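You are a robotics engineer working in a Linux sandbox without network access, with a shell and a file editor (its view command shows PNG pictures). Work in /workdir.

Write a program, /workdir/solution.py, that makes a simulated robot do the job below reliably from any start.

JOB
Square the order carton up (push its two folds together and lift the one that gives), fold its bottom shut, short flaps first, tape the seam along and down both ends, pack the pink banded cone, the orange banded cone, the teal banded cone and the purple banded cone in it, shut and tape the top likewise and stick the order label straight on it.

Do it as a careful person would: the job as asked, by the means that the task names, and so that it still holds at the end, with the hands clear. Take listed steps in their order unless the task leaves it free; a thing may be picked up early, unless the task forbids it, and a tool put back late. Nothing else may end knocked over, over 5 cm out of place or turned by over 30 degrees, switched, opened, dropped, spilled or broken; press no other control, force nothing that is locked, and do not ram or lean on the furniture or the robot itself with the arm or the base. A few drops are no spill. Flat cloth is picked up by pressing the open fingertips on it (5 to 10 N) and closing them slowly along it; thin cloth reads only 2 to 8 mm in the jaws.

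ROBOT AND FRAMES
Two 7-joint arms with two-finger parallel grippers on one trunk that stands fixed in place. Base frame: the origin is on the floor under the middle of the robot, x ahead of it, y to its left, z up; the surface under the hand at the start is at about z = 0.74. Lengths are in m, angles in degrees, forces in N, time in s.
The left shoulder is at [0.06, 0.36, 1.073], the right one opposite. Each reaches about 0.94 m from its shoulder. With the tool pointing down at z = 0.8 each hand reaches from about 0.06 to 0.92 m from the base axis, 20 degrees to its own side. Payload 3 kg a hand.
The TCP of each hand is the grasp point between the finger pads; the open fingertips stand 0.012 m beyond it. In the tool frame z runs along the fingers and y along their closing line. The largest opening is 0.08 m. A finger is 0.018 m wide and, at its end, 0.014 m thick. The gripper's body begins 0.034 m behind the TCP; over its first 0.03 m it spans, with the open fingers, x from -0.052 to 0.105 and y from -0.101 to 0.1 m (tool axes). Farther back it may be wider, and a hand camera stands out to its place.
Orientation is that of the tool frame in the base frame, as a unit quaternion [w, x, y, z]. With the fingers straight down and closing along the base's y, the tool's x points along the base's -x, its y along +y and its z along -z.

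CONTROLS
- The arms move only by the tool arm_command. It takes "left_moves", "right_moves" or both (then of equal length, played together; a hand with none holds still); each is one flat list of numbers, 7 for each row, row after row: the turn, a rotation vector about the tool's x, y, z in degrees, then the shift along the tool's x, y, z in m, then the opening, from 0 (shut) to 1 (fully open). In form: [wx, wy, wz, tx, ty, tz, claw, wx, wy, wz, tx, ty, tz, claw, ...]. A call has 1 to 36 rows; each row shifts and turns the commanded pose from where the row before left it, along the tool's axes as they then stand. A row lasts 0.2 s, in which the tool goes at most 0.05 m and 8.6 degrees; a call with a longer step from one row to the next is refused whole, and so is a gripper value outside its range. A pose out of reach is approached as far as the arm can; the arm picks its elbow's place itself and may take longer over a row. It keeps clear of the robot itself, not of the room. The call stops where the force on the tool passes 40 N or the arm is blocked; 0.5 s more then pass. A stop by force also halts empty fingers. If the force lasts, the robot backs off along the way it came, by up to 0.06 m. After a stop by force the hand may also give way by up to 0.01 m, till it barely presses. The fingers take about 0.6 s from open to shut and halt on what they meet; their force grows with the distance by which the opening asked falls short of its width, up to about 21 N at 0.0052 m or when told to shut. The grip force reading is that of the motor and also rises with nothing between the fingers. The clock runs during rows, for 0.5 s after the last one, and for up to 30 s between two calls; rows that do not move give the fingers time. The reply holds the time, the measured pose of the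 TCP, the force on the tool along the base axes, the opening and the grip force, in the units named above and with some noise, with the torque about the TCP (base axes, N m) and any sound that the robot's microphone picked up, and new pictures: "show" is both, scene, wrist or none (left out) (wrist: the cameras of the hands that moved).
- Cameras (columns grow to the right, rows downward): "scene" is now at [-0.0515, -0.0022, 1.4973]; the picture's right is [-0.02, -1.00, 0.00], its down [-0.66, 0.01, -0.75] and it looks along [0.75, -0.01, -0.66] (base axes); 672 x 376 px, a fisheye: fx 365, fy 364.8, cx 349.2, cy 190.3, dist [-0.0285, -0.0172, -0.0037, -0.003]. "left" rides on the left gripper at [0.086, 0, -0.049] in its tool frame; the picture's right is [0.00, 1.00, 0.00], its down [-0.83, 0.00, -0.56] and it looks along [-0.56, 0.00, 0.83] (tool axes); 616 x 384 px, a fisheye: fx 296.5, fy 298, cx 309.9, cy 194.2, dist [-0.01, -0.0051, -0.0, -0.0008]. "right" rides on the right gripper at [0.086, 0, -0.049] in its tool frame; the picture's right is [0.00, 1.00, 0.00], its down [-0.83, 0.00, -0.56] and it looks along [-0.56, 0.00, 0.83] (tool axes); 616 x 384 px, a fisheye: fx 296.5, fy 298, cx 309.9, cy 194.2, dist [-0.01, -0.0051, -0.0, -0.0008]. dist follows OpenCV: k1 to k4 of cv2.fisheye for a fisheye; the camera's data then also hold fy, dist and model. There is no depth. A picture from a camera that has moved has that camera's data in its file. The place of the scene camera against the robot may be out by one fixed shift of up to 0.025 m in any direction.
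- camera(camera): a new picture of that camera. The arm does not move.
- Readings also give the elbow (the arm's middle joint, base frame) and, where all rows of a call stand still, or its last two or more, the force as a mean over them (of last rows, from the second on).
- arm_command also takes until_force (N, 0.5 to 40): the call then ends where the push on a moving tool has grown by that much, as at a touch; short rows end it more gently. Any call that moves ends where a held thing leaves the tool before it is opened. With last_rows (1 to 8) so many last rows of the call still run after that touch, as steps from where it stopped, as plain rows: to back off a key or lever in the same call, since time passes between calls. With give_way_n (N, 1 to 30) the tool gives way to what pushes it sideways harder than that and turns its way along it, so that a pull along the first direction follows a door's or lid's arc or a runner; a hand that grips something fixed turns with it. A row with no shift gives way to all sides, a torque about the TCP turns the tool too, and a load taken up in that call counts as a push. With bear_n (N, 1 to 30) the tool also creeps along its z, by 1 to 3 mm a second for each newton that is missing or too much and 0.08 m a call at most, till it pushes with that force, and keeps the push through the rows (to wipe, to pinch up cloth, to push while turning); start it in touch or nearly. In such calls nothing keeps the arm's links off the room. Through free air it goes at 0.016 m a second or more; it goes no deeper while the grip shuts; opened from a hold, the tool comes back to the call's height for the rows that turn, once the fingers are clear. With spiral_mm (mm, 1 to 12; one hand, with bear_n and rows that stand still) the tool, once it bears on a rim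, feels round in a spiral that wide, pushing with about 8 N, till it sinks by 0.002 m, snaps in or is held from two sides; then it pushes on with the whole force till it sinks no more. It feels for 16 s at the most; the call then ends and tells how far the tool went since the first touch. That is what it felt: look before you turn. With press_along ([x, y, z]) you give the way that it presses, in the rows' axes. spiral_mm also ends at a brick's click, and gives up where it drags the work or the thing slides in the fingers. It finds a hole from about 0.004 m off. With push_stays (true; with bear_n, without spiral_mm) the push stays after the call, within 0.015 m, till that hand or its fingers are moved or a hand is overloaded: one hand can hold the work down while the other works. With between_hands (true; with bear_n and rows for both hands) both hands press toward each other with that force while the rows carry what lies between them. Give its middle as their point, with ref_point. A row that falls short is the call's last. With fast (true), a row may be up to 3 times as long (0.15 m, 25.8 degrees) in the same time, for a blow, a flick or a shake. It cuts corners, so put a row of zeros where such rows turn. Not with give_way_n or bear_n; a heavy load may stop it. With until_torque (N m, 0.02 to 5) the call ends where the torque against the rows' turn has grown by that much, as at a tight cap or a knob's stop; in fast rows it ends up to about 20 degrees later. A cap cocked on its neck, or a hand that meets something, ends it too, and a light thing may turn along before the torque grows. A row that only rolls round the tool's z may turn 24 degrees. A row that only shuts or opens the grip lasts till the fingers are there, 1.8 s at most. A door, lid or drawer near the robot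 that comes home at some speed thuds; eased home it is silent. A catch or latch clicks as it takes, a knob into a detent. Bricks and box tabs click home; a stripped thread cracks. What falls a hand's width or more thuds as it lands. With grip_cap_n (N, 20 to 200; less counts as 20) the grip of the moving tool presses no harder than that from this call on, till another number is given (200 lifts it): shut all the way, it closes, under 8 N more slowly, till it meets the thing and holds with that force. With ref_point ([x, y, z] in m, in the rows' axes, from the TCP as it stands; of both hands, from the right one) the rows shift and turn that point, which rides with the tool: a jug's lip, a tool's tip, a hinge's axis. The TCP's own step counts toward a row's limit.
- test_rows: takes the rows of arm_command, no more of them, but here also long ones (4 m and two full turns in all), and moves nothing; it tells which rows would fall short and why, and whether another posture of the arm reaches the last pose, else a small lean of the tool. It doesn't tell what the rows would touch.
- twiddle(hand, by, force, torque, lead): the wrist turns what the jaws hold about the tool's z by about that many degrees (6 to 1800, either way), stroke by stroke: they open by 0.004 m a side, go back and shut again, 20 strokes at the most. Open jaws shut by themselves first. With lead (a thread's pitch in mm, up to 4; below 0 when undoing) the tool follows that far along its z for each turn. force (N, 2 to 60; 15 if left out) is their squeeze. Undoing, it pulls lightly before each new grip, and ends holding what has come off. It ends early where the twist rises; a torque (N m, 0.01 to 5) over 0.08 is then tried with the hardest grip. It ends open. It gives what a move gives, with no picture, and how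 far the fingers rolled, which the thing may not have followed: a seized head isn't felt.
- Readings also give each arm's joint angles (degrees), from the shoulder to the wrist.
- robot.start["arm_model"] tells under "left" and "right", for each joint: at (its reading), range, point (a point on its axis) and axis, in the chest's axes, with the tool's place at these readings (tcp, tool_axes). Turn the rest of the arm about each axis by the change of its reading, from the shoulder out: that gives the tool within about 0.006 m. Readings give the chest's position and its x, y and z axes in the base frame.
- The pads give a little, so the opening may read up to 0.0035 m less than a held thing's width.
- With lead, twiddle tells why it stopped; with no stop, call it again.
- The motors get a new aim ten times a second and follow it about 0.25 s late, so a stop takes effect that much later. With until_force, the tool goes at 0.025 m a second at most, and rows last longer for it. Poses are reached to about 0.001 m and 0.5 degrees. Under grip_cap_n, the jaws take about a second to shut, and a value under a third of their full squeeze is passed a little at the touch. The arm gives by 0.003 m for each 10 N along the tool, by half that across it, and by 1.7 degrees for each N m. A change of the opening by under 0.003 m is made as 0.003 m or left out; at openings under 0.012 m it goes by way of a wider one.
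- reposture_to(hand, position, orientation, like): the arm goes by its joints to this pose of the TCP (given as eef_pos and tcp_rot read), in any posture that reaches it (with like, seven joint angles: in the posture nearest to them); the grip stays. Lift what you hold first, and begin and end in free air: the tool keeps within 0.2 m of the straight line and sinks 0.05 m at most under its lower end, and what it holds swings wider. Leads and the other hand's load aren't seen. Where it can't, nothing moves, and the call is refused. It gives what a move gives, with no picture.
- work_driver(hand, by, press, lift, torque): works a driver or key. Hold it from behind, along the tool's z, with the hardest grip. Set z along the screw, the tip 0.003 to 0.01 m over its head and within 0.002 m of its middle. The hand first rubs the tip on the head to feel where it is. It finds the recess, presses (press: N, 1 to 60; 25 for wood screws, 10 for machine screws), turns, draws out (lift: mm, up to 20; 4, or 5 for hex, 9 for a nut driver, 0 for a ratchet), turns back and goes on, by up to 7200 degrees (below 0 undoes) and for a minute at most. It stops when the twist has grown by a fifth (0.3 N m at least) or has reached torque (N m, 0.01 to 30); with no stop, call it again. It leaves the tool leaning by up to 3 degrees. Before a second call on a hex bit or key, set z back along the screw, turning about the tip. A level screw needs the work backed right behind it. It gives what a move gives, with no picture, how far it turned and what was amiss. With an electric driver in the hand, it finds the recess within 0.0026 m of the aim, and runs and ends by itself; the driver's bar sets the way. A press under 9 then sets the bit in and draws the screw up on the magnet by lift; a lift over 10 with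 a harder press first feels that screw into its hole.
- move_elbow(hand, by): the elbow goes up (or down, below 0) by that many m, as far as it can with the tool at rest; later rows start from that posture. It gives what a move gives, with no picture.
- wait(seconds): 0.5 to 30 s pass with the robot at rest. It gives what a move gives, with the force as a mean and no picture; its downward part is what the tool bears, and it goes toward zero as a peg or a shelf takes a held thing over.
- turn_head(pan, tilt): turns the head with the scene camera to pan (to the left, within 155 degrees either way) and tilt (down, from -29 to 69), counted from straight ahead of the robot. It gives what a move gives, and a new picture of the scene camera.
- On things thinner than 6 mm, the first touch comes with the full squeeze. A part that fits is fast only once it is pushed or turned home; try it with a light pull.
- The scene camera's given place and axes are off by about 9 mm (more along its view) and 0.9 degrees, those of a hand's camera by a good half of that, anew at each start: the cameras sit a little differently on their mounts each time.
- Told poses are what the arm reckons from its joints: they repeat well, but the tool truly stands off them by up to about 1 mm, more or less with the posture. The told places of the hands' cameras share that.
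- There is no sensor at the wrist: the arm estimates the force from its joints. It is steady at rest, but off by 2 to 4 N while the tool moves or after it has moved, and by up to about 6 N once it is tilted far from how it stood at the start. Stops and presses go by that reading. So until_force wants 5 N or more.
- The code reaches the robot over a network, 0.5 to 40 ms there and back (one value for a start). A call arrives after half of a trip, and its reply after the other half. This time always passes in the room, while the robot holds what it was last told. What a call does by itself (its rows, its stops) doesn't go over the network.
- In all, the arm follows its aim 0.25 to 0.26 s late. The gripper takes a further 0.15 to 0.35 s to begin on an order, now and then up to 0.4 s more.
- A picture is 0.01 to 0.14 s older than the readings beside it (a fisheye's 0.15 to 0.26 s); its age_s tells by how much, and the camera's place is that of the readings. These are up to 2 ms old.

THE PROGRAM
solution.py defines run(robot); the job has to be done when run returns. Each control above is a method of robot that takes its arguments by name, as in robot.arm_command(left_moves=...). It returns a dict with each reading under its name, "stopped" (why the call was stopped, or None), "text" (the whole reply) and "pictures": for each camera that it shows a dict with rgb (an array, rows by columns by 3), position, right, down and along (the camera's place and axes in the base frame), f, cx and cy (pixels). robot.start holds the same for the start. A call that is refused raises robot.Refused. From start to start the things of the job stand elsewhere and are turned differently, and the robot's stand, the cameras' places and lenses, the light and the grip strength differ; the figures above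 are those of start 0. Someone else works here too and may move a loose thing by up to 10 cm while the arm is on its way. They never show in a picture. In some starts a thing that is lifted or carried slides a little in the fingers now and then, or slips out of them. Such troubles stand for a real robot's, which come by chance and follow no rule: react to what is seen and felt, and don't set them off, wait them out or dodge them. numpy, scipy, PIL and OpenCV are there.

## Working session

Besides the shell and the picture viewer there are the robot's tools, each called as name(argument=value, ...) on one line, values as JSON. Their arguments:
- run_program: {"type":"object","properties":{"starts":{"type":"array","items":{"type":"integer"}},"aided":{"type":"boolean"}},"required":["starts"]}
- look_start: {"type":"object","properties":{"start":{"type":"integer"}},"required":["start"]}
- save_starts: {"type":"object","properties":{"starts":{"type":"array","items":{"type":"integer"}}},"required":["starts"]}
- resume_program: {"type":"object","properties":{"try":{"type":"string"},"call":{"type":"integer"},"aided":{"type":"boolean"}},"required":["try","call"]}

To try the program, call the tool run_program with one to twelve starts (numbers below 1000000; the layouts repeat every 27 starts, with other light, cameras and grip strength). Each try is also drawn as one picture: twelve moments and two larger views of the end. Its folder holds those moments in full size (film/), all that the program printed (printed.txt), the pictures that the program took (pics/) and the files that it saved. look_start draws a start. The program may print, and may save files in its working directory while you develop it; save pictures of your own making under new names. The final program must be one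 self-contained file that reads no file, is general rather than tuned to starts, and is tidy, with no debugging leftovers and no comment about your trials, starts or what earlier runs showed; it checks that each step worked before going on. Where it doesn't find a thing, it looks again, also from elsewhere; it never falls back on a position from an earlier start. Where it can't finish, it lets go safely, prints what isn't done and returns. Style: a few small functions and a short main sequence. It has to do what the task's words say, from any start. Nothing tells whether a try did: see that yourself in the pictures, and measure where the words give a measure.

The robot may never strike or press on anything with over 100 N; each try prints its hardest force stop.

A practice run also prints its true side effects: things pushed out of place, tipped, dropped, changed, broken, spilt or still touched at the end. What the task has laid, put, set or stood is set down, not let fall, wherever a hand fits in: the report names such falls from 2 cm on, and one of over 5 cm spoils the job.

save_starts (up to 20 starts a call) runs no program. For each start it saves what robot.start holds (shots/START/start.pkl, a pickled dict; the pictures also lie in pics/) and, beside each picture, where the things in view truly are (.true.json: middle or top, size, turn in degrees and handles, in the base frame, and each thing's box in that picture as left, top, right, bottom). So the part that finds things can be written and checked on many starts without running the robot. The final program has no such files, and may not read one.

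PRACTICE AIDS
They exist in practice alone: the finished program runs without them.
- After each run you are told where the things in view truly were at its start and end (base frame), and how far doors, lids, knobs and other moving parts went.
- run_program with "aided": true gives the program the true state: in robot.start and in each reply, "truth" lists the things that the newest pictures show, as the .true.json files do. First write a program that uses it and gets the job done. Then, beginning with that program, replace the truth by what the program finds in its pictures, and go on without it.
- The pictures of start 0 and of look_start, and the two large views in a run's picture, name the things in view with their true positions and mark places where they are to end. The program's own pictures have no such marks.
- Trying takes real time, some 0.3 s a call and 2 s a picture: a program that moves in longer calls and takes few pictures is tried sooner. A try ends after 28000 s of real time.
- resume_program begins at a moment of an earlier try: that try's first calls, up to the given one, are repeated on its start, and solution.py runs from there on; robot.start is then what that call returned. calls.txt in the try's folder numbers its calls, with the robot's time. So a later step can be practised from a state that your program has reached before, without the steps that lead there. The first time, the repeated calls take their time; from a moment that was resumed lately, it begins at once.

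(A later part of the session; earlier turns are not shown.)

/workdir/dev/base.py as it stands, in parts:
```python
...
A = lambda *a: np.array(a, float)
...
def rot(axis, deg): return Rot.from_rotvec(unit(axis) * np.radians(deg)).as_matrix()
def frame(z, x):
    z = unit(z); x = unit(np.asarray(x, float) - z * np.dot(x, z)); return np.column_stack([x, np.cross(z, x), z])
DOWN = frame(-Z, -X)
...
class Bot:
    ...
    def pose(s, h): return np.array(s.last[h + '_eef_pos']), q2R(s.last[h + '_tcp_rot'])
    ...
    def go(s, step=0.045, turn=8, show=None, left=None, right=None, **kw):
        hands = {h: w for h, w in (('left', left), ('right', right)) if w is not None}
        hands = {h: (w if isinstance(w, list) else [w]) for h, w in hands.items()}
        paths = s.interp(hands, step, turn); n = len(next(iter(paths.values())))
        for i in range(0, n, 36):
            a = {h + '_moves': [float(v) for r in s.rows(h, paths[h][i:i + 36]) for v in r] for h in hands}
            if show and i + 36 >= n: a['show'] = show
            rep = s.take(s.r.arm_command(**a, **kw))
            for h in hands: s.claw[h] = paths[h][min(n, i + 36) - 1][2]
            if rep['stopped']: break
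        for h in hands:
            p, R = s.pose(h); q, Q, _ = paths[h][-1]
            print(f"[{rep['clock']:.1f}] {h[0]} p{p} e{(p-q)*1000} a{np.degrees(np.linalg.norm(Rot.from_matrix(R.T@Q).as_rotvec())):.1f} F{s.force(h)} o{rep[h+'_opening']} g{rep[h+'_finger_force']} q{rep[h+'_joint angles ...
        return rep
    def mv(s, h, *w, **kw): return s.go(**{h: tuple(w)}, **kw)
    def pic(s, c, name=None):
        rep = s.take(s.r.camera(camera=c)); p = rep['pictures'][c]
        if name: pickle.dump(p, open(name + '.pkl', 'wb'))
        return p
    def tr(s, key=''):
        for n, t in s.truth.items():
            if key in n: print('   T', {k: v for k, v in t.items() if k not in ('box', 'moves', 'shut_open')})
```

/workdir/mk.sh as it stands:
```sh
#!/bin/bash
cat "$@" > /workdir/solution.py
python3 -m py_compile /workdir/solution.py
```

run_program(starts=[16], aided=true)

```text
start 16: the program ran to its end; ended at 30 s after 30 calls; force stops 1, the hardest at 46 N; side effects: order carton right is still touched; order carton left is still touched; picture: runs/006_start16/film.png
truly, at the start (base frame, m): pink banded cone middle [0.682, -0.276, 0.787], turned -107.0 degrees; order carton inside top [0.6, 0.175, 0.818], turned -90.0 degrees; orange banded cone middle [0.563, -0.308, 0.787], turned 139.0 degrees; teal banded cone middle [0.482, -0.264, 0.787], turned 120.0 degrees; purple banded cone middle [0.495, -0.177, 0.787], turned -10.0 degrees; order label middle [0.765, -0.175, 0.815], turned -90.0 degrees; order carton left wall middle [0.655, 0.205, 0.748], turned to 2.0 degrees (shut 90.0, open 0.0); order carton left bottom flap middle [0.56, 0.205, 0.748], turned to 0.0 degrees (shut 90.0, open 0.0); order carton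 front bottom flap middle [0.556, 0.175, 0.742], turned to 0.0 degrees (shut 90.0, open 0.0); order carton back wall middle [0.655, 0.025, 0.751], turned to 178.0 degrees (shut 90.0, open 0.0); order carton back bottom flap middle [0.556, 0.025, 0.751], turned to 0.0 degrees (shut 90.0, open 0.0); order carton left top flap middle [0.75, 0.205, 0.748], turned to 0.0 degrees (shut 90.0, open 0.0); order carton front top flap middle [0.754, 0.175, 0.742], turned to 0.0 degrees (shut 90.0, open 0.0); order carton right wall middle [0.655, -0.005, 0.744], turned to 2.0 degrees (shut 90.0, open 0.0); order carton right bottom flap middle [0.56, -0.005, 0.744], turned to -0.0 degrees (shut 90.0, open 0.0); order carton back top flap middle [0.754, 0.025, 0.751], turned to 0.0 degrees (shut 90.0, open 0.0)
truly, at the end (base frame, m): pink banded cone middle [0.682, -0.276, 0.787], turned -107.0 degrees; order carton inside top [0.542, 0.203, 0.844], turned -89.0 degrees; orange banded cone middle [0.563, -0.308, 0.787], turned 139.0 degrees; teal banded cone middle [0.482, -0.264, 0.787], turned 120.0 degrees; purple banded cone middle [0.495, -0.177, 0.787], turned -10.0 degrees; order label middle [0.765, -0.175, 0.815], turned -90.0 degrees; order carton left wall middle [0.596, 0.215, 0.768], turned to 2.0 degrees (shut 90.0, open 0.0); order carton right wall middle [0.601, 0.011, 0.821], turned to 2.0 degrees (shut 90.0, open 0.0); order carton back wall middle [0.6, 0.042, 0.819], turned to 178.0 degrees (shut 90.0, open 0.0); order carton left top flap middle [0.691, 0.217, 0.768], turned to 0.0 degrees (shut 90.0, open 0.0); red tape gun middle [0.654, 0.384, 0.769], turned 2.0 degrees; order carton left bottom flap middle [0.501, 0.213, 0.768], turned to 0.0 degrees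 (shut 90.0, open 0.0); order carton right top flap middle [0.696, 0.014, 0.821], turned to -0.0 degrees (shut 90.0, open 0.0); order carton right bottom flap middle [0.506, 0.009, 0.821], turned to -0.0 degrees (shut 90.0, open 0.0); order carton front top flap middle [0.696, 0.186, 0.77], turned to 0.0 degrees (shut 90.0, open 0.0); order carton front bottom flap middle [0.498, 0.182, 0.77], turned to 0.1 degrees (shut 90.0, open 0.0)
truly, parts that move: order carton left wall turns from 90 (shut) to 0 (open) degrees: 2 at the start, 2 to 2 on the way, 2 at the end; order carton left bottom flap turns from 90 (shut) to 0 (open) degrees: 0 at the start, 0 to 0 on the way, 0 at the end; order carton front bottom flap turns from 90 (shut) to 0 (open) degrees: 0 at the start, 0 to 0.1 on the way, 0.1 at the end; order carton back wall turns from 90 (shut) to 0 (open) degrees: 178 at the start, 178 to 178 on the way, 178 at the end; order carton back bottom flap turns from 90 (shut) to 0 (open) degrees: 0 at the start, 0 to 0 on the way, 0 at the end; order carton left top flap turns from 90 (shut) to 0 (open) degrees: 0 at the start, 0 to 0 on the way, 0 at the end; order carton front top flap turns from 90 (shut) to 0 (open) degrees: 0 at the start, 0 to 0 on the way, 0 at the end; order carton right wall turns from 90 (shut) to 0 (open) degrees: 2 at the start, 2 to 2 on the way, 2 at the end
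ame': 'order carton inside', 'top': [0.542, 0.165, 0.821], 'size': [0.198, 0.138], 'yaw': -89.0}
[23.6] r p[ 0.6028 -0.0991  0.7753] e[ 0.0659 -1.0783  0.224 ] a0.3 F[-0.7 -5.6 -0.3] o0.08 g0.1 q[23.9, 36.6, 1.7, 114.3, -2.2, 28.8, -63.8]  
    {'left wall': 2.0, 'right wall': 2.0, 'back wall': 178.0, 'left top flap': 0.0, 'right top flap': -0.0, 'right bottom flap': -0.0, 'left bottom flap': 0.0, 'front top flap': 0.0, 'back top flap': 0.0} {'name': 'order carton inside', 'top': [0.542, 0.169, 0.825], 'size': [0.198, 0.138], 'yaw': -89.0}
[25.3] r p[ 0.6027 -0.0941  0.8011] e[ 0.0841 -2.8445  0.5475] a0.3 F[ -0.1 -12.4  -0.2] o0.08 g0.1 q[24.2, 33.6, 1.8, 114.7, -2.4, 31.6, -63.1]  
    {'left wall': 2.0, 'right wall': 2.0, 'back wall': 178.0, 'left top flap': 0.0, 'right top flap': -0.0, 'left bottom flap': 0.0, 'right bottom flap': -0.0, 'front top flap': 0.0, 'back top flap': 0.0} {'name': 'order carton inside', 'top': [0.542, 0.177, 0.832], 'size': [0.198, 0.138], 'yaw': -89.0}
[27.1] r p[ 0.6037 -0.0852  0.8248] e[ 1.2769 -4.9929  0.1793] a0.3 F[ -1.  -20.9   3. ] o0.08 g0.2 q[24.6, 31.4, 2.3, 113.7, -2.4, 35.2, -62.5]  
    {'left wall': 2.0, 'right wall': 2.0, 'back wall': 178.0, 'left top flap': 0.0, 'left bottom flap': 0.0, 'right top flap': -0.0, 'right bottom flap': -0.0, 'front top flap': 0.0, 'front bottom flap': 0.1} {'name': 'order carton inside', 'top': [0.542, 0.187, 0.838], 'size': [0.198, 0.138], 'yaw': -89.0}
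[28.9] r p[ 0.6046 -0.0728  0.8488] e[ 2.4386 -7.5878  2.2508] a0.7 F[  0.6 -35.7  10.1] o0.0798 g0.0 q[25.6, 29.4, 2.4, 112.6, -2.9, 38.2, -61.1]  
    {'left wall': 2.0, 'right wall': 2.0, 'back wall': 178.0, 'left top flap': 0.0, 'left bottom flap': 0.0, 'right top flap': -0.0, 'right bottom flap': -0.0, 'front top flap': 0.0, 'front bottom flap': 0.1} {'name': 'order carton inside', 'top': [0.542, 0.2, 0.843], 'size': [0.198, 0.138], 'yaw': -89.0}
[29.9] r p[ 0.6059 -0.0704  0.8524] e[  4.0613 -23.6735 -13.2717] a0.8 F[ 0.3 -5.1  1.4] o0.08 g0.2 q[25.6, 29.3, 2.6, 112.1, -3.2, 38.9, -60.8] stopped in row 3 (right hand): the force on the tool passed its limit at 46 N (the readings are from after the stop); the commanded pose is now the measured one 
    {'left wall': 2.0, 'right wall': 2.0, 'back wall': 178.0, 'left top flap': 0.0, 'left bottom flap': 0.0, 'right top flap': -0.0, 'right bottom flap': -0.0, 'front top flap': 0.0} {'name': 'order carton inside', 'top': [0.542, 0.203, 0.844], 'size': [0.198, 0.138], 'yaw': -89.0}
```

```bash
cd /workdir; cat > last.sh <<'E'
#!/bin/bash
ls -d /workdir/runs/* | tail -1
E
chmod +x last.sh; R=$(./last.sh); cut -c1-230 $R/printed.txt | head -40
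```

```text
[4.2] l p[0.6556 0.1003 0.8425] e[0.6 0.3 0.5] a0.2 F[-0.1 -1.1 -0.2] o0.08 g0.1 q[10.2, 35.7, 14.4, 104.1, -12.3, 41.6, -58.7]  
[4.2] r p[ 0.5502 -0.2996  0.9997] e[ 0.2  0.4 -0.3] a0.4 F[-0.7  1.   0.5] o0.08 g0.1 q[14.2, -4.0, -7.1, 134.6, -0.8, 49.4, -82.7]  
[5.2] l p[0.6548 0.0995 0.7766] e[-0.2 -0.5 -0.4] a0.1 F[ 0.  -2.6  0.7] o0.08 g0.1 q[11.7, 43.3, 12.5, 102.4, -14.6, 35.7, -57.2]  
[6.6] l p[0.6547 0.0999 0.7651] e[-0.3 -0.1 23.1] a0.1 F[0.6 0.  1.7] o0.08 g0.1 q[11.9, 44.7, 12.2, 102.0, -14.9, 34.9, -57.1] stopped in row 1 (left hand): the force on the tool changed by as much as was asked; the commanded pos
[8.5] l p[0.5958 0.0794 0.765 ] e[ 1.1 -0.5 -0.1] a0.2 F[ 3.2 -1.3  7.2] o0.0794 g0.0 q[14.6, 39.3, 12.4, 112.7, -15.9, 29.5, -51.9]  
[9.6] l p[0.5945 0.08   0.8602] e[-1.3  0.6 -4.8] a0.1 F[0.6 0.  0.2] o0.08 g0.0 q[11.6, 27.4, 16.3, 115.6, -12.1, 38.4, -54.4]  
    {'back wall': 178.0, 'left wall': 2.0, 'right wall': 2.0, 'back bottom flap': 0.0, 'back top flap': 0.0, 'front bottom flap': 0.1, 'front top flap': 0.0, 'left bottom flap': 0.0, 'right bottom flap': -0.0, 'left top flap': 0.0
[12.0] l p[0.5954 0.2811 0.901 ] e[-0.3752 -1.8405  1.    ] a0.2 F[-0.3 -1.2  1.2] o0.08 g0.1 q[-5.8, 13.7, 14.1, 128.9, -5.5, 38.0, -76.6]  
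[12.0] r p[ 0.6024 -0.1228  0.8998] e[-0.4608  0.1976 -0.2   ] a0.2 F[-0.2  0.3 -0.7] o0.08 g0.0 q[22.6, 20.5, 1.0, 118.0, -0.3, 41.4, -67.3]  
[14.1] l p[0.596  0.2845 0.7628] e[ 0.2248  1.5595 -0.2   ] a0.2 F[ 0.5 -1.   1.8] o0.08 g0.0 q[-2.5, 32.4, 9.0, 126.5, -13.1, 22.1, -71.4]  
[14.1] r p[ 0.6027 -0.1235  0.7634] e[-0.1608 -0.5024  0.4   ] a0.2 F[0. 0. 0.] o0.08 g0.0 q[22.1, 37.1, 1.3, 115.9, -1.5, 26.9, -66.6]  
[15.6] l p[0.5957 0.2845 0.7525] e[-0.3  0.   9.7] a0.2 F[ 0.7 -2.   0.5] o0.08 g0.0 q[-2.0, 33.9, 8.5, 126.1, -13.7, 20.7, -70.9] stopped in row 1 (left hand): the force on the tool changed by as much as was asked; the commanded 
[16.3] l p[0.596  0.2844 0.7547] e[ 0.3 -0.1  0.2] a0.1 F[-0.2 -1.5 -0.5] o0.08 g0.0 q[-2.1, 33.6, 8.5, 126.3, -13.7, 20.8, -70.9]  
[17.6] r p[ 0.6031 -0.1233  0.7525] e[0.3 0.2 9.1] a0.0 F[-1.3 -1.1  0.6] o0.08 g0.0 q[22.1, 38.7, 1.3, 115.3, -1.8, 26.0, -66.4] stopped in row 1 (right hand): the force on the tool changed by as much as was asked; the commanded 
[18.4] r p[ 0.6031 -0.1235  0.7545] e[ 0.  -0.2  0. ] a0.0 F[-0.9 -2.7 -0.4] o0.08 g0.2 q[22.0, 38.4, 1.4, 115.4, -1.7, 26.2, -66.4]  
[19.5] l p[0.5955 0.2733 0.7547] e[-0.592  -0.1017  0.2   ] a0.3 F[ 0.4 -1.8  0.9] o0.08 g0.2 q[-0.9, 33.7, 8.6, 126.0, -13.7, 21.0, -69.7]  
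[21.4] r p[ 0.6028 -0.1018  0.7542] e[ 0.2236 -8.2954 -0.2   ] a0.3 F[ 0.2 -0.9 -0.2] o0.08 g0.1 q[24.0, 39.4, 1.4, 113.3, -2.2, 27.5, -64.0] stopped in row 1 (right hand): the force on the tool changed by as much as was asked; th
    {'left wall': 2.0, 'right wall': 2.0, 'back wall': 178.0, 'left top flap': 0.0, 'right top flap': -0.0, 'right bottom flap': -0.0, 'left bottom flap': 0.0, 'front top flap': 0.0, 'back top flap': 0.0} {'name': 'order carton in
[22.4] r p[ 0.603  -0.1005  0.762 ] e[ 0.2361 -0.7705 -0.0504] a0.2 F[-1.3 -4.  -0.5] o0.08 g0.1 q[23.6, 38.4, 1.8, 113.6, -1.9, 28.0, -64.2]  
    {'left wall': 2.0, 'right wall': 2.0, 'back wall': 178.0, 'left top flap': 0.0, 'right top flap': -0.0, 'right bottom flap': -0.0, 'left bottom flap': 0.0, 'front top flap': 0.0, 'back top flap': 0.0} {'name': 'order carton in
[23.6] r p[ 0.6028 -0.0991  0.7753] e[ 0.0659 -1.0783  0.224 ] a0.3 F[-0.7 -5.6 -0.3] o0.08 g0.1 q[23.9, 36.6, 1.7, 114.3, -2.2, 28.8, -63.8]  
    {'left wall': 2.0, 'right wall': 2.0, 'back wall': 178.0, 'left top flap': 0.0, 'right top flap': -0.0, 'right bottom flap': -0.0, 'left bottom flap': 0.0, 'front top flap': 0.0, 'back top flap': 0.0} {'name': 'order carton in
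[25.3] r p[ 0.6027 -0.0941  0.8011] e[ 0.0841 -2.8445  0.5475] a0.3 F[ -0.1 -12.4  -0.2] o0.08 g0.1 q[24.2, 33.6, 1.8, 114.7, -2.4, 31.6, -63.1]  
    {'left wall': 2.0, 'right wall': 2.0, 'back wall': 178.0, 'left top flap': 0.0, 'right top flap': -0.0, 'left bottom flap': 0.0, 'right bottom flap': -0.0, 'front top flap': 0.0, 'back top flap': 0.0} {'name': 'order carton in
[27.1] r p[ 0.6037 -0.0852  0.8248] e[ 1.2769 -4.9929  0.1793] a0.3 F[ -1.  -20.9   3. ] o0.08 g0.2 q[24.6, 31.4, 2.3, 113.7, -2.4, 35.2, -62.5]  
    {'left wall': 2.0, 'right wall': 2.0, 'back wall': 178.0, 'left top flap': 0.0, 'left bottom flap': 0.0, 'right top flap': -0.0, 'right bottom flap': -0.0, 'front top flap': 0.0, 'front bottom flap': 0.1} {'name': 'order carto
[28.9] r p[ 0.6046 -0.0728  0.8488] e[ 2.4386 -7.5878  2.2508] a0.7 F[  0.6 -35.7  10.1] o0.0798 g0.0 q[25.6, 29.4, 2.4, 112.6, -2.9, 38.2, -61.1]  
    {'left wall': 2.0, 'right wall': 2.0, 'back wall': 178.0, 'left top flap': 0.0, 'left bottom flap': 0.0, 'right top flap': -0.0, 'right bottom flap': -0.0, 'front top flap': 0.0, 'front bottom flap': 0.1} {'name': 'order carto
[29.9] r p[ 0.6059 -0.0704  0.8524] e[  4.0613 -23.6735 -13.2717] a0.8 F[ 0.3 -5.1  1.4] o0.08 g0.2 q[25.6, 29.3, 2.6, 112.1, -3.2, 38.9, -60.8] stopped in row 3 (right hand): the force on the tool passed its limit at 46 N (the re
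    {'left wall': 2.0, 'right wall': 2.0, 'back wall': 178.0, 'left top flap': 0.0, 'left bottom flap': 0.0, 'right top flap': -0.0, 'right bottom flap': -0.0, 'front top flap': 0.0} {'name': 'order carton inside', 'top': [0.542, 
```

```bash
cd /workdir; cat runs/006_start16/calls.txt | head -16; cat > dev/dbg.py <<'E'
def walls(b, cam='scene'):
    b.truth={}; b.pic(cam)
    t=b.truth.get('order carton inside',{})
    print('    ', ' '.join('%s=%s'%(''.join(w[0] for w in n[13:].split()),t['now']) for n,t in sorted(b.truth.items()) if 'now' in t), t.get('top'), t.get('yaw'))
def carton(b):
    t=b.truth['order carton inside']; u=rot(Z,t['yaw'])@X; w=np.cross(Z,u)
    c=np.array(t['top'])+w*0.055; c[2]=0.742
    return c,u,w
E
sed -i "s/print(f\"\[{rep\['clock'\]:.1f}\] {h\[0\]} p{p} e{(p-q)\*1000}/print(f\"[{rep['clock']:.1f}] {h[0]} p{p} e{np.round((p-q)*1000,1)}/; s/rep\['stopped'\] or '', /(rep['stopped'] or '')[:110], /" dev/base.py
cat > dev/e2.py <<'E'
def run(robot):
    b = Bot(robot)
    u=rot(Z,-89)@X
    RL=frame(-Z,-u); RR=frame(-Z,u)
    pl=b.pose('left')[0]; pr=b.pose('right')[0]
    for h,s in (('right',-1),('left',1)):
        b.mv('right',b.pose('right')[0]-u*.03,RR,until_force=28)
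        walls(b)
        for dz in (0,.003,.005,.01,.01):
            b.mv(h,b.pose(h)[0]+Z*dz,None,step=.002,bear_n=28,press_along=[float(v) for v in b.pose(h)[1].T@(u*s)])
            walls(b)
        if b.truth['order carton right wall']['now']>4: break
        b.go(left=(pl,RL),right=(pr+u*.003,RR),step=.005)
        walls(b)
E
./mk.sh dev/base.py dev/dbg.py dev/e2.py
```

```text
1 1.2 s turn_head
2 4.2 s arm_command
3 5.2 s arm_command
4 6.6 s arm_command
5 8.5 s arm_command
6 9.6 s arm_command
7 9.6 s camera
8 12.0 s arm_command
9 14.1 s arm_command
10 15.6 s arm_command
11 16.3 s arm_command
12 17.6 s arm_command
13 18.4 s arm_command
14 19.5 s arm_command
15 21.4 s arm_command
16 21.5 s camera
```

resume_program(try="006_start16", call=14, aided=true)

```text
start 16: the program ran to its end; ended at 27 s after 12 calls; force stops 0; side effects: order carton right is still touched; order carton left is still touched; picture: runs/007_start16/film.png
truly, at the start (base frame, m): pink banded cone middle [0.682, -0.276, 0.787], turned -107.0 degrees; order carton inside top [0.6, 0.175, 0.818], turned -90.0 degrees; orange banded cone middle [0.563, -0.308, 0.787], turned 139.0 degrees; teal banded cone middle [0.482, -0.264, 0.787], turned 120.0 degrees; purple banded cone middle [0.495, -0.177, 0.787], turned -10.0 degrees; order label middle [0.765, -0.175, 0.815], turned -90.0 degrees; order carton left wall middle [0.655, 0.205, 0.748], turned to 2.0 degrees (shut 90.0, open 0.0); order carton left bottom flap middle [0.56, 0.205, 0.748], turned to 0.0 degrees (shut 90.0, open 0.0); order carton front bottom flap middle [0.556, 0.175, 0.742], turned to 0.0 degrees (shut 90.0, open 0.0); order carton back wall middle [0.655, 0.025, 0.751],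 turned to 178.0 degrees (shut 90.0, open 0.0); order carton back bottom flap middle [0.556, 0.025, 0.751], turned to 0.0 degrees (shut 90.0, open 0.0); order carton left top flap middle [0.75, 0.205, 0.748], turned to 0.0 degrees (shut 90.0, open 0.0); order carton front top flap middle [0.754, 0.175, 0.742], turned to 0.0 degrees (shut 90.0, open 0.0); order carton right wall middle [0.655, -0.005, 0.744], turned to 2.0 degrees (shut 90.0, open 0.0); order carton right bottom flap middle [0.56, -0.005, 0.744], turned to -0.0 degrees (shut 90.0, open 0.0); order carton back top flap middle [0.754, 0.025, 0.751], turned to 0.0 degrees (shut 90.0, open 0.0)
truly, at the end (base frame, m): pink banded cone middle [0.682, -0.276, 0.787], turned -107.0 degrees; order carton inside top [0.542, 0.172, 0.818], turned -89.0 degrees; orange banded cone middle [0.563, -0.308, 0.787], turned 139.0 degrees; teal banded cone middle [0.482, -0.264, 0.787], turned 120.0 degrees; purple banded cone middle [0.495, -0.177, 0.787], turned -10.0 degrees; order label middle [0.765, -0.175, 0.815], turned -90.0 degrees; order carton left wall middle [0.596, 0.205, 0.763], turned to 13.2 degrees (shut 90.0, open 0.0); order carton right wall middle [0.601, -0.006, 0.759], turned to 13.2 degrees (shut 90.0, open 0.0); order carton back wall middle [0.6, 0.027, 0.78], turned to 166.8 degrees (shut 90.0, open 0.0); order carton left top flap middle [0.691, 0.208, 0.763], turned to 0.0 degrees (shut 90.0, open 0.0); order carton left bottom flap middle [0.501, 0.203, 0.763], turned to 0.0 degrees (shut 90.0, open 0.0); order carton right top flap middle [0.696, -0.003, 0.759], turned to -0.0 degrees (shut 90.0, open 0.0); order carton right bottom flap middle [0.506, -0.008, 0.759], turned to -0.0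 degrees (shut 90.0, open 0.0); red tape gun middle [0.654, 0.384, 0.769], turned 2.0 degrees; order carton front top flap middle [0.696, 0.175, 0.742], turned to 0.0 degrees (shut 90.0, open 0.0); order carton back top flap middle [0.699, 0.029, 0.78], turned to 0.0 degrees (shut 90.0, open 0.0)
truly, parts that move: order carton left wall turns from 90 (shut) to 0 (open) degrees: 2 at the start, 2 to 13.2 on the way, 13.2 at the end; order carton left bottom flap turns from 90 (shut) to 0 (open) degrees: 0 at the start, 0 to 0 on the way, 0 at the end; order carton front bottom flap turns from 90 (shut) to 0 (open) degrees: 0 at the start, 0 to 0.1 on the way, 0.1 at the end; order carton back wall turns from 90 (shut) to 0 (open) degrees: 178 at the start, 166.8 to 178 on the way, 166.8 at the end; order carton back bottom flap turns from 90 (shut) to 0 (open) degrees: 0 at the start, 0 to 0 on the way, 0 at the end; order carton left top flap turns from 90 (shut) to 0 (open) degrees: 0 at the start, 0 to 0 on the way, 0 at the end; order carton front top flap turns from 90 (shut) to 0 (open) degrees: 0 at the start, 0 to 0 on the way, 0 at the end; order carton right wall turns from 90 (shut) to 0 (open) degrees: 2 at the start, 2 to 13.2 on the way, 13.2 at the end
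[21.2] r p[ 0.6034 -0.0996  0.7542] e[ 0.6 -6.3 -0.1] a0.3 F[  0.2 -13.1   2.7] o0.08 g0.0 q[24.2, 39.6, 1.3, 112.9, -2.2, 27.7, -63.9]  
     bbf=0.0 btf=0.0 bw=178.0 ftf=0.0 lbf=0.0 ltf=0.0 lw=2.0 rbf=-0.0 rw=2.0 [0.542, 0.164, 0.819] -89.0
[22.0] r p[ 0.6032 -0.0973  0.7539] e[-0.2  2.3 -0.3] a0.2 F[  0.1 -17.6   4. ] o0.08 g0.0 q[24.5, 39.7, 1.3, 112.7, -2.3, 27.9, -63.5]  
     bbf=0.0 btf=0.0 bw=178.0 ftf=0.0 lbf=0.0 ltf=0.0 lw=2.0 rbf=-0.0 rw=2.0 [0.542, 0.166, 0.819] -89.0
[23.0] r p[ 0.6034 -0.0941  0.7554] e[ 0.2  3.2 -1.5] a0.3 F[ -0.1 -21.6   0.2] o0.08 g0.0 q[24.9, 39.7, 1.2, 112.3, -2.5, 28.3, -63.1]  
     bbf=0.0 btf=0.0 bw=177.8 ftf=0.0 lbf=0.0 ltf=0.0 lw=2.2 rbf=-0.0 rw=2.2 [0.542, 0.169, 0.819] -89.0
[24.1] r p[ 0.604  -0.092   0.7599] e[ 0.6  2.1 -0.5] a0.2 F[ -3.4 -26.    0.8] o0.08 g0.0 q[25.1, 39.3, 1.1, 112.1, -2.6, 29.0, -62.8]  
     bbf=0.0 btf=0.0 bw=176.0 ftf=0.0 lbf=0.0 ltf=0.0 lw=4.1 rbf=-0.0 rw=4.1 [0.542, 0.171, 0.819] -89.0
[25.7] r p[ 0.6036 -0.0905  0.7711] e[-0.4  1.5  1.2] a0.2 F[  0.2 -27.4   0.9] o0.08 g0.0 q[25.1, 37.9, 1.3, 112.5, -2.6, 30.2, -62.6]  
     bbf=0.0 btf=0.0 bw=171.7 ftf=0.0 lbf=0.0 ltf=0.0 lw=8.3 rbf=-0.0 rw=8.3 [0.542, 0.172, 0.818] -89.0
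[27.2] r p[ 0.6036 -0.0885  0.7814] e[0.  2.  0.3] a0.1 F[  0.2 -25.1   2.7] o0.08 g0.0 q[25.1, 36.6, 1.5, 112.7, -2.5, 31.2, -62.5]  
     bbf=0.0 btf=0.0 bw=166.8 ftf=0.0 lbf=0.0 ltf=0.0 lw=13.2 rbf=-0.0 rw=13.2 [0.542, 0.172, 0.818] -89.0
```

```bash
cd /workdir; R=$(./last.sh); echo $R; cut -c1-230 $R/printed.txt | head -40
```

```text
/workdir/runs/007_start16
[21.2] r p[ 0.6034 -0.0996  0.7542] e[ 0.6 -6.3 -0.1] a0.3 F[  0.2 -13.1   2.7] o0.08 g0.0 q[24.2, 39.6, 1.3, 112.9, -2.2, 27.7, -63.9]  
     bbf=0.0 btf=0.0 bw=178.0 ftf=0.0 lbf=0.0 ltf=0.0 lw=2.0 rbf=-0.0 rw=2.0 [0.542, 0.164, 0.819] -89.0
[22.0] r p[ 0.6032 -0.0973  0.7539] e[-0.2  2.3 -0.3] a0.2 F[  0.1 -17.6   4. ] o0.08 g0.0 q[24.5, 39.7, 1.3, 112.7, -2.3, 27.9, -63.5]  
     bbf=0.0 btf=0.0 bw=178.0 ftf=0.0 lbf=0.0 ltf=0.0 lw=2.0 rbf=-0.0 rw=2.0 [0.542, 0.166, 0.819] -89.0
[23.0] r p[ 0.6034 -0.0941  0.7554] e[ 0.2  3.2 -1.5] a0.3 F[ -0.1 -21.6   0.2] o0.08 g0.0 q[24.9, 39.7, 1.2, 112.3, -2.5, 28.3, -63.1]  
     bbf=0.0 btf=0.0 bw=177.8 ftf=0.0 lbf=0.0 ltf=0.0 lw=2.2 rbf=-0.0 rw=2.2 [0.542, 0.169, 0.819] -89.0
[24.1] r p[ 0.604  -0.092   0.7599] e[ 0.6  2.1 -0.5] a0.2 F[ -3.4 -26.    0.8] o0.08 g0.0 q[25.1, 39.3, 1.1, 112.1, -2.6, 29.0, -62.8]  
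     bbf=0.0 btf=0.0 bw=176.0 ftf=0.0 lbf=0.0 ltf=0.0 lw=4.1 rbf=-0.0 rw=4.1 [0.542, 0.171, 0.819] -89.0
[25.7] r p[ 0.6036 -0.0905  0.7711] e[-0.4  1.5  1.2] a0.2 F[  0.2 -27.4   0.9] o0.08 g0.0 q[25.1, 37.9, 1.3, 112.5, -2.6, 30.2, -62.6]  
     bbf=0.0 btf=0.0 bw=171.7 ftf=0.0 lbf=0.0 ltf=0.0 lw=8.3 rbf=-0.0 rw=8.3 [0.542, 0.172, 0.818] -89.0
[27.2] r p[ 0.6036 -0.0885  0.7814] e[0.  2.  0.3] a0.1 F[  0.2 -25.1   2.7] o0.08 g0.0 q[25.1, 36.6, 1.5, 112.7, -2.5, 31.2, -62.5]  
     bbf=0.0 btf=0.0 bw=166.8 ftf=0.0 lbf=0.0 ltf=0.0 lw=13.2 rbf=-0.0 rw=13.2 [0.542, 0.172, 0.818] -89.0
```

```bash
cd /workdir; cat runs/007_start16/calls.txt | tail -16; grep -o "stopped in.*" runs/006_start16/printed.txt | sort | uniq; cat > dev/e2.py <<'E'
def run(robot):
    b = Bot(robot)
    u=rot(Z,-89)@X
    RL=frame(-Z,-u); RR=frame(-Z,u)
    print(robot.start['text'])
    b.mv('right',None,None); b.mv('right',None,None)
    walls(b)
    p0=b.pose('right')[0]; a0=np.radians(13.2)
    def at(a): a=np.radians(a); return p0+.15*(u*(np.cos(a)-np.cos(a0))+Z*(np.sin(a)-np.sin(a0)))
    for a in (20,30,45):
        b.mv('right',at(a),RR,step=.005); r=robot.wait(seconds=.5); print(r['right_force'],r['left_force'])
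        walls(b)
    b.mv('right',at(45)+u*.02,RR,step=.005); walls(b)
    b.mv('right',at(45),RR,step=.005); walls(b)
    b.mv('left',b.pose('left')[0]-u*.01)
    b.mv('left',b.pose('left')[0]+Z*.2-u*.02); walls(b)
    for a in (60,75,90,105,120):
        b.mv('right',at(a)-Z*.005,RR,step=.005); r=robot.wait(seconds=.5); print(r['right_force'],r['left_force'])
        walls(b)
    b.mv('right',b.pose('right')[0]+u*.1,RR,step=.01); walls(b)
    robot.wait(seconds=10); walls(b)
E
./mk.sh dev/base.py dev/dbg.py dev/e2.py
```

```text
11 16.3 s arm_command
12 17.6 s arm_command
13 18.4 s arm_command
14 19.5 s arm_command
15 21.2 s arm_command
16 21.3 s camera
17 22.0 s arm_command
18 22.0 s camera
19 23.0 s arm_command
20 23.0 s camera
21 24.1 s arm_command
22 24.1 s camera
23 25.7 s arm_command
24 25.7 s camera
25 27.2 s arm_command
26 27.3 s camera
stopped in row 1 (left hand): the force on the tool changed by as much as was asked; the commanded pose now lies on the row's line, as far along as the tool got 
stopped in row 1 (right hand): the force on the tool changed by as much as was asked; the commanded pose now lies on the row's line, as far along as the tool got 
stopped in row 3 (right hand): the force on the tool passed its limit at 46 N (the readings are from after the stop); the commanded pose is now the measured one 
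```

resume_program(try="007_start16", call=25, aided=true)

```text
start 16: the program ran to its end; ended at 71 s after 38 calls; force stops 0; side effects: none; picture: runs/008_start16/film.png
truly, at the start (base frame, m): pink banded cone middle [0.682, -0.276, 0.787], turned -107.0 degrees; order carton inside top [0.6, 0.175, 0.818], turned -90.0 degrees; orange banded cone middle [0.563, -0.308, 0.787], turned 139.0 degrees; teal banded cone middle [0.482, -0.264, 0.787], turned 120.0 degrees; purple banded cone middle [0.495, -0.177, 0.787], turned -10.0 degrees; order label middle [0.765, -0.175, 0.815], turned -90.0 degrees; order carton left wall middle [0.655, 0.205, 0.748], turned to 2.0 degrees (shut 90.0, open 0.0); order carton left bottom flap middle [0.56, 0.205, 0.748], turned to 0.0 degrees (shut 90.0, open 0.0); order carton front bottom flap middle [0.556, 0.175, 0.742], turned to 0.0 degrees (shut 90.0, open 0.0); order carton back wall middle [0.655, 0.025, 0.751], turned to 178.0 degrees (shut 90.0, open 0.0); order carton back bottom flap middle [0.556, 0.025, 0.751], turned to 0.0 degrees (shut 90.0, open 0.0); order carton left top flap middle [0.75, 0.205, 0.748], turned to 0.0 degrees (shut 90.0, open 0.0); order carton front top flap middle [0.754, 0.175, 0.742], turned to 0.0 degrees (shut 90.0, open 0.0); order carton right wall middle [0.655, -0.005, 0.744], turned to 2.0 degrees (shut 90.0, open 0.0); order carton right bottom flap middle [0.56, -0.005, 0.744], turned to -0.0 degrees (shut 90.0, open 0.0); order carton back top flap middle [0.754, 0.025, 0.751], turned to 0.0 degrees (shut 90.0, open 0.0)
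truly, at the end (base frame, m): order carton middle [0.619, 0.231, 0.743], turned -85.0 degrees; pink banded cone middle [0.682, -0.276, 0.787], turned -107.0 degrees; order carton inside top [0.565, 0.225, 0.82], turned -85.0 degrees; orange banded cone middle [0.563, -0.308, 0.787], turned 139.0 degrees; teal banded cone middle [0.482, -0.264, 0.787], turned 120.0 degrees; purple banded cone middle [0.495, -0.177, 0.787], turned -10.0 degrees; order label middle [0.765, -0.175, 0.815], turned -90.0 degrees; order carton back wall middle [0.633, 0.087, 0.786], turned to 164.0 degrees (shut 90.0, open 0.0); order carton back bottom flap middle [0.535, 0.078, 0.786], turned to 0.1 degrees (shut 90.0, open 0.0); order carton right wall middle [0.636, 0.054, 0.761], turned to 16.0 degrees (shut 90.0, open 0.0); order carton right bottom flap middle [0.542, 0.045, 0.762], turned to 0.5 degrees (shut 90.0, open 0.0); order carton back top flap middle [0.731, 0.096, 0.786], turned to 0.0 degrees (shut 90.0, open 0.0); order carton right top flap middle [0.731, 0.063, 0.761], turned to 0.1 degrees (shut 90.0, open 0.0); order carton left wall middle [0.616, 0.264, 0.768], turned to 16.0 degrees (shut 90.0, open 0.0); order carton left bottom flap middle [0.522, 0.255, 0.769], turned to -0.2 degrees (shut 90.0, open 0.0); red tape gun middle [0.654, 0.384, 0.769], turned 2.0 degrees
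truly, parts that move: order carton left wall turns from 90 (shut) to 0 (open) degrees: 2 at the start, 2 to 52.3 on the way, 16 at the end; order carton left bottom flap turns from 90 (shut) to 0 (open) degrees: 0 at the start, -0.2 to 0 on the way, -0.2 at the end; order carton front bottom flap turns from 90 (shut) to 0 (open) degrees: 0 at the start, 0 to 1.2 on the way, 1.2 at the end; order carton back wall turns from 90 (shut) to 0 (open) degrees: 178 at the start, 127.7 to 178 on the way, 164 at the end; order carton back bottom flap turns from 90 (shut) to 0 (open) degrees: 0 at the start, 0 to 0.1 on the way, 0.1 at the end; order carton left top flap turns from 90 (shut) to 0 (open) degrees: 0 at the start, -0.4 to 0 on the way, -0.3 at the end; order carton front top flap turns from 90 (shut) to 0 (open) degrees: 0 at the start, 0 to 1.2 on the way, 1.2 at the end; order carton right wall turns from 90 (shut) to 0 (open) degrees: 2 at the start, 2 to 52.3 on the way, 16 at the end
38.4] r p[ 0.6011 -0.0626  0.8507] e[-2.1  5.8 -2.3] a0.6 F[-0.6 -2.4  1.7] o0.08 g0.1 q[26.0, 29.2, 2.9, 112.9, -2.4, 37.4, -60.5]  
     btf=0.0 bw=135.9 ftf=0.1 lbf=0.0 ltf=0.0 lw=44.1 rbf=-0.0 rtf=-0.0 rw=44.1 [0.541, 0.161, 0.823] -89.0
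[39.6] r p[ 0.6032 -0.0499  0.8533] e[ 0.4 -1.5  0.3] a0.5 F[ 2.  -5.8  0.1] o0.08 g0.1 q[26.9, 30.3, 3.0, 110.1, -2.8, 40.0, -59.5]  
     btf=0.0 bw=127.7 ftf=0.1 lbf=0.0 ltf=0.0 lw=52.3 rbf=-0.0 rtf=-0.0 rw=52.3 None None
[40.3] l p[0.5956 0.2833 0.7542] e[-0.3 -2.1 -1. ] a0.5 F[1.  1.2 1.6] o0.08 g0.1 q[-2.3, 33.6, 8.8, 126.3, -13.6, 20.8, -71.1]  
[41.9] l p[0.5956 0.3029 0.954 ] e[ 0.3 -0.4 -0.2] a0.2 F[ 0.6 -1.2  0. ] o0.08 g0.1 q[-9.7, 7.5, 15.9, 128.1, -2.9, 44.6, -80.9]  
     bbf=0.1 btf=0.0 bw=163.9 lbf=-0.2 ltf=-0.4 lw=16.1 rbf=0.5 rtf=0.1 rw=16.1 [0.566, 0.22, 0.826] -85.0
[44.0] r p[ 0.6018 -0.0178  0.8724] e[-0.5 -0.4  0.5] a0.2 F[ 0.8 -0.5  1.2] o0.08 g0.0 q[28.7, 30.4, 3.8, 106.7, -2.9, 43.1, -57.0]  
[0.8, -0.4, 1.2] [0.4, -1.1, 0.9]
     bbf=0.1 btf=0.0 bw=164.0 lbf=-0.2 lw=16.0 rbf=0.5 rtf=0.1 rw=16.0 [0.565, 0.225, 0.82] -85.0
[47.3] r p[0.6021 0.0189 0.8862] e[ 0.5  0.1 -0.6] a0.3 F[ 1.  -0.1 -0.4] o0.08 g0.1 q[30.7, 32.1, 4.7, 101.4, -3.1, 46.6, -54.4]  
[1.6, 0.1, 0.1] [0.6, -1.1, 0.9]
     bbf=0.1 btf=0.0 bw=164.0 lbf=-0.2 lw=16.0 rbf=0.5 rtf=0.1 rw=16.0 [0.565, 0.225, 0.82] -85.0
[50.5] r p[0.6008 0.0572 0.8921] e[-0.2 -0.4  0.2] a0.4 F[ 0.1 -0.4  1.1] o0.08 g0.1 q[33.4, 35.1, 5.0, 95.2, -3.9, 49.9, -50.7]  
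[0.0, -0.4, 1.4] [0.6, -0.9, 0.9]
     bbf=0.1 btf=0.0 bw=164.0 lbf=-0.2 lw=16.0 rbf=0.5 rtf=0.1 rw=16.0 [0.565, 0.225, 0.82] -85.0
[53.7] r p[0.6    0.0959 0.8869] e[-0.3 -0.5  0.1] a0.3 F[ 0.4 -1.1  1. ] o0.08 g0.0 q[35.4, 39.7, 5.7, 88.4, -4.2, 52.1, -48.7]  
[-0.4, -1.2, 1.0] [0.7, -0.9, 0.8]
     bbf=0.1 btf=0.0 bw=164.0 fbf=1.2 lbf=-0.2 lw=16.0 rbf=0.5 rtf=0.1 rw=16.0 [0.565, 0.225, 0.82] -85.0
[56.8] r p[0.5993 0.1332 0.8719] e[-0.3  0.6  0. ] a0.3 F[0.3 0.1 0.5] o0.08 g0.1 q[38.1, 45.7, 5.7, 80.1, -5.1, 54.7, -46.1]  
[0.1, 0.1, 0.6] [0.8, -1.1, 1.1]
     bbf=0.1 btf=0.0 bw=164.0 fbf=1.2 ftf=1.2 lbf=-0.2 lw=16.0 rbf=0.5 rtf=0.1 rw=16.0 [0.565, 0.225, 0.82] -85.0
[60.4] r p[0.6011 0.0335 0.8725] e[0.1 0.3 0.6] a0.4 F[-0.4  1.3  1.1] o0.08 g0.1 q[32.5, 34.6, 3.9, 99.5, -3.2, 45.9, -52.8]  
     bbf=0.1 btf=0.0 bw=164.0 lbf=-0.2 lw=16.0 rbf=0.5 rtf=0.1 rw=16.0 [0.565, 0.225, 0.82] -85.0
     bbf=0.1 btf=0.0 bw=164.0 lbf=-0.2 lw=16.0 rbf=0.5 rtf=0.1 rw=16.0 [0.565, 0.225, 0.82] -85.0
```

```bash
cd /workdir; R=$(./last.sh); echo $R; cut -c1-200 $R/printed.txt | head -70
```

```text
/workdir/runs/008_start16
clock: 27.2
left_eef_pos: [0.596, 0.2858, 0.7545]
left_tcp_rot: [-0.004, 0.699, 0.715, 0.006]
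left_force: [-0.9, 24.2, 2.3]
left_torque: [0.53, -0.02, -0.12]
left_opening: 0.08
left_finger_force: 0.1
left_joint angles: [-1.4, 33.5, 7.8, 126.1, -14.3, 21.1, -70.2]
left_elbow: [0.303, 0.355, 1.2912]
right_eef_pos: [0.6036, -0.0884, 0.7812]
right_tcp_rot: [0.006, 0.713, -0.701, 0.002]
right_force: [0.2, -25.1, 2.7]
right_torque: [-0.16, -0.16, 0.28]
right_opening: 0.08
right_finger_force: 0.0
right_joint angles: [25.1, 36.6, 1.5, 112.7, -2.5, 31.2, -62.5]
right_elbow: [0.29, -0.25, 1.277]
right joints allow a turn about the tool's z of: [220.0, -180.0]
chest position: [-0.0001, 0.0002, 1.0731]
chest axes: [[1.0, 0.0, 0.0001], [0.0, 1.0, 0.0], [-0.0001, 0.0, 1.0]]
head pan, tilt: [8.0, 48.0]
[28.0] r p[ 0.6035 -0.0884  0.7812] e[-0.1  0.   0. ] a0.0 F[  0.1 -25.4   2.7] o0.08 g0.1 q[25.0, 36.6, 1.5, 112.7, -2.5, 31.2, -62.6]  
[28.7] r p[ 0.6035 -0.0884  0.7812] e[0. 0. 0.] a0.0 F[  0.  -25.4   2.7] o0.08 g0.1 q[25.0, 36.6, 1.5, 112.7, -2.5, 31.2, -62.6]  
     btf=0.0 bw=166.8 ftf=0.0 lbf=0.0 ltf=0.0 lw=13.2 rbf=-0.0 rtf=-0.0 rw=13.2 [0.542, 0.172, 0.818] -89.0
[30.1] r p[ 0.6043 -0.0821  0.8007] e[0.9 1.2 2.4] a0.3 F[  0.6 -23.9   6.6] o0.08 g0.0 q[24.7, 34.6, 2.2, 112.8, -2.0, 32.8, -62.7]  
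[0.2, -24.1, 6.8] [-0.1, 22.1, 2.3]
     btf=0.0 bw=157.3 ftf=0.0 lbf=0.0 ltf=0.0 lw=22.7 rbf=-0.0 rtf=-0.0 rw=22.7 [0.542, 0.171, 0.818] -89.0
[32.6] r p[ 0.6042 -0.0712  0.8242] e[1.  1.1 2.3] a0.5 F[  0.7 -21.5   8.1] o0.08 g0.0 q[25.2, 32.3, 2.7, 112.4, -1.8, 35.4, -61.9]  
[0.3, -22.0, 8.7] [0.3, 22.1, 1.8]
     btf=0.0 bw=147.1 ftf=0.0 lbf=0.0 ltf=0.0 lw=32.9 rbf=-0.0 rtf=-0.0 rw=32.9 [0.542, 0.17, 0.818] -89.0
[35.8] r p[ 0.6015 -0.045   0.8524] e[-1.3  3.4 -0.6] a0.5 F[ -0.3 -15.7   6.4] o0.08 g0.1 q[27.4, 30.3, 2.9, 110.6, -2.6, 38.6, -58.9]  
[0.2, -15.2, 6.3] [0.1, 14.4, 0.5]
     btf=0.0 bw=128.0 ftf=0.1 lbf=0.0 ltf=0.0 lw=52.0 rbf=-0.0 rtf=-0.0 rw=52.0 None None
[38.4] r p[ 0.6011 -0.0626  0.8507] e[-2.1  5.8 -2.3] a0.6 F[-0.6 -2.4  1.7] o0.08 g0.1 q[26.0, 29.2, 2.9, 112.9, -2.4, 37.4, -60.5]  
     btf=0.0 bw=135.9 ftf=0.1 lbf=0.0 ltf=0.0 lw=44.1 rbf=-0.0 rtf=-0.0 rw=44.1 [0.541, 0.161, 0.823] -89.0
[39.6] r p[ 0.6032 -0.0499  0.8533] e[ 0.4 -1.5  0.3] a0.5 F[ 2.  -5.8  0.1] o0.08 g0.1 q[26.9, 30.3, 3.0, 110.1, -2.8, 40.0, -59.5]  
     btf=0.0 bw=127.7 ftf=0.1 lbf=0.0 ltf=0.0 lw=52.3 rbf=-0.0 rtf=-0.0 rw=52.3 None None
[40.3] l p[0.5956 0.2833 0.7542] e[-0.3 -2.1 -1. ] a0.5 F[1.  1.2 1.6] o0.08 g0.1 q[-2.3, 33.6, 8.8, 126.3, -13.6, 20.8, -71.1]  
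[41.9] l p[0.5956 0.3029 0.954 ] e[ 0.3 -0.4 -0.2] a0.2 F[ 0.6 -1.2  0. ] o0.08 g0.1 q[-9.7, 7.5, 15.9, 128.1, -2.9, 44.6, -80.9]  
     bbf=0.1 btf=0.0 bw=163.9 lbf=-0.2 ltf=-0.4 lw=16.1 rbf=0.5 rtf=0.1 rw=16.1 [0.566, 0.22, 0.826] -85.0
[44.0] r p[ 0.6018 -0.0178  0.8724] e[-0.5 -0.4  0.5] a0.2 F[ 0.8 -0.5  1.2] o0.08 g0.0 q[28.7, 30.4, 3.8, 106.7, -2.9, 43.1, -57.0]  
[0.8, -0.4, 1.2] [0.4, -1.1, 0.9]
     bbf=0.1 btf=0.0 bw=164.0 lbf=-0.2 lw=16.0 rbf=0.5 rtf=0.1 rw=16.0 [0.565, 0.225, 0.82] -85.0
[47.3] r p[0.6021 0.0189 0.8862] e[ 0.5  0.1 -0.6] a0.3 F[ 1.  -0.1 -0.4] o0.08 g0.1 q[30.7, 32.1, 4.7, 101.4, -3.1, 46.6, -54.4]  
[1.6, 0.1, 0.1] [0.6, -1.1, 0.9]
     bbf=0.1 btf=0.0 bw=164.0 lbf=-0.2 lw=16.0 rbf=0.5 rtf=0.1 rw=16.0 [0.565, 0.225, 0.82] -85.0
[50.5] r p[0.6008 0.0572 0.8921] e[-0.2 -0.4  0.2] a0.4 F[ 0.1 -0.4  1.1] o0.08 g0.1 q[33.4, 35.1, 5.0, 95.2, -3.9, 49.9, -50.7]  
[0.0, -0.4, 1.4] [0.6, -0.9, 0.9]
     bbf=0.1 btf=0.0 bw=164.0 lbf=-0.2 lw=16.0 rbf=0.5 rtf=0.1 rw=16.0 [0.565, 0.225, 0.82] -85.0
[53.7] r p[0.6    0.0959 0.8869] e[-0.3 -0.5  0.1] a0.3 F[ 0.4 -1.1  1. ] o0.08 g0.0 q[35.4, 39.7, 5.7, 88.4, -4.2, 52.1, -48.7]  
[-0.4, -1.2, 1.0] [0.7, -0.9, 0.8]
     bbf=0.1 btf=0.0 bw=164.0 fbf=1.2 lbf=-0.2 lw=16.0 rbf=0.5 rtf=0.1 rw=16.0 [0.565, 0.225, 0.82] -85.0
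[56.8] r p[0.5993 0.1332 0.8719] e[-0.3  0.6  0. ] a0.3 F[0.3 0.1 0.5] o0.08 g0.1 q[38.1, 45.7, 5.7, 80.1, -5.1, 54.7, -46.1]  
[0.1, 0.1, 0.6] [0.8, -1.1, 1.1]
     bbf=0.1 btf=0.0 bw=164.0 fbf=1.2 ftf=1.2 lbf=-0.2 lw=16.0 rbf=0.5 rtf=0.1 rw=16.0 [0.565, 0.225, 0.82] -85.0
[60.4] r p[0.6011 0.0335 0.8725] e[0.1 0.3 0.6] a0.4 F[-0.4  1.3  1.1] o0.08 g0.1 q[32.5, 34.6, 3.9, 99.5, -3.2, 45.9, -52.8]  
     bbf=0.1 btf=0.0 bw=164.0 lbf=-0.2 lw=16.0 rbf=0.5 rtf=0.1 rw=16.0 [0.565, 0.225, 0.82] -85.0
     bbf=0.1 btf=0.0 bw=164.0 lbf=-0.2 lw=16.0 rbf=0.5 rtf=0.1 rw=16.0 [0.565, 0.225, 0.82] -85.0
```

```bash
cd /workdir; cat > dev/e3.py <<'E'
def gun_frame(b):
    t=b.truth['red tape gun']; G=rot(Z,t['yaw']); return np.array(t['centre'])+G@A(.1405,-.0495,0),G
GR=A(-.182,.033,0)
def run(robot):
    b = Bot(robot)
    robot.turn_head(pan=12,tilt=42)
    b.go(left=(A(.55,.36,1.0),DOWN),right=(A(.45,-.4,1.05),DOWN),show='wrist')
    o,G=gun_frame(b); R=G@DOWN; p=o+G@GR
    b.mv('left',p+Z*.1,R,.6)
    b.mv('left',p+Z*.002,R,.6,step=.03)
    b.mv('left',None,None,0,show='wrist')
    b.mv('left',p+Z*.03,R,step=.01,show='both'); b.tr('gun'); print(b.last['left_torque'])
    b.mv('left',p+Z*.3,R,step=.03)
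    RT=frame(-Y,Z)
    b.mv('left',A(.6,.1,1.1),RT,step=.03,turn=5,show='both'); b.tr('gun'); print(b.last['left_torque'])
    b.pic('right')
E
./mk.sh dev/base.py dev/dbg.py dev/e3.py
```

```text
(no output)
```

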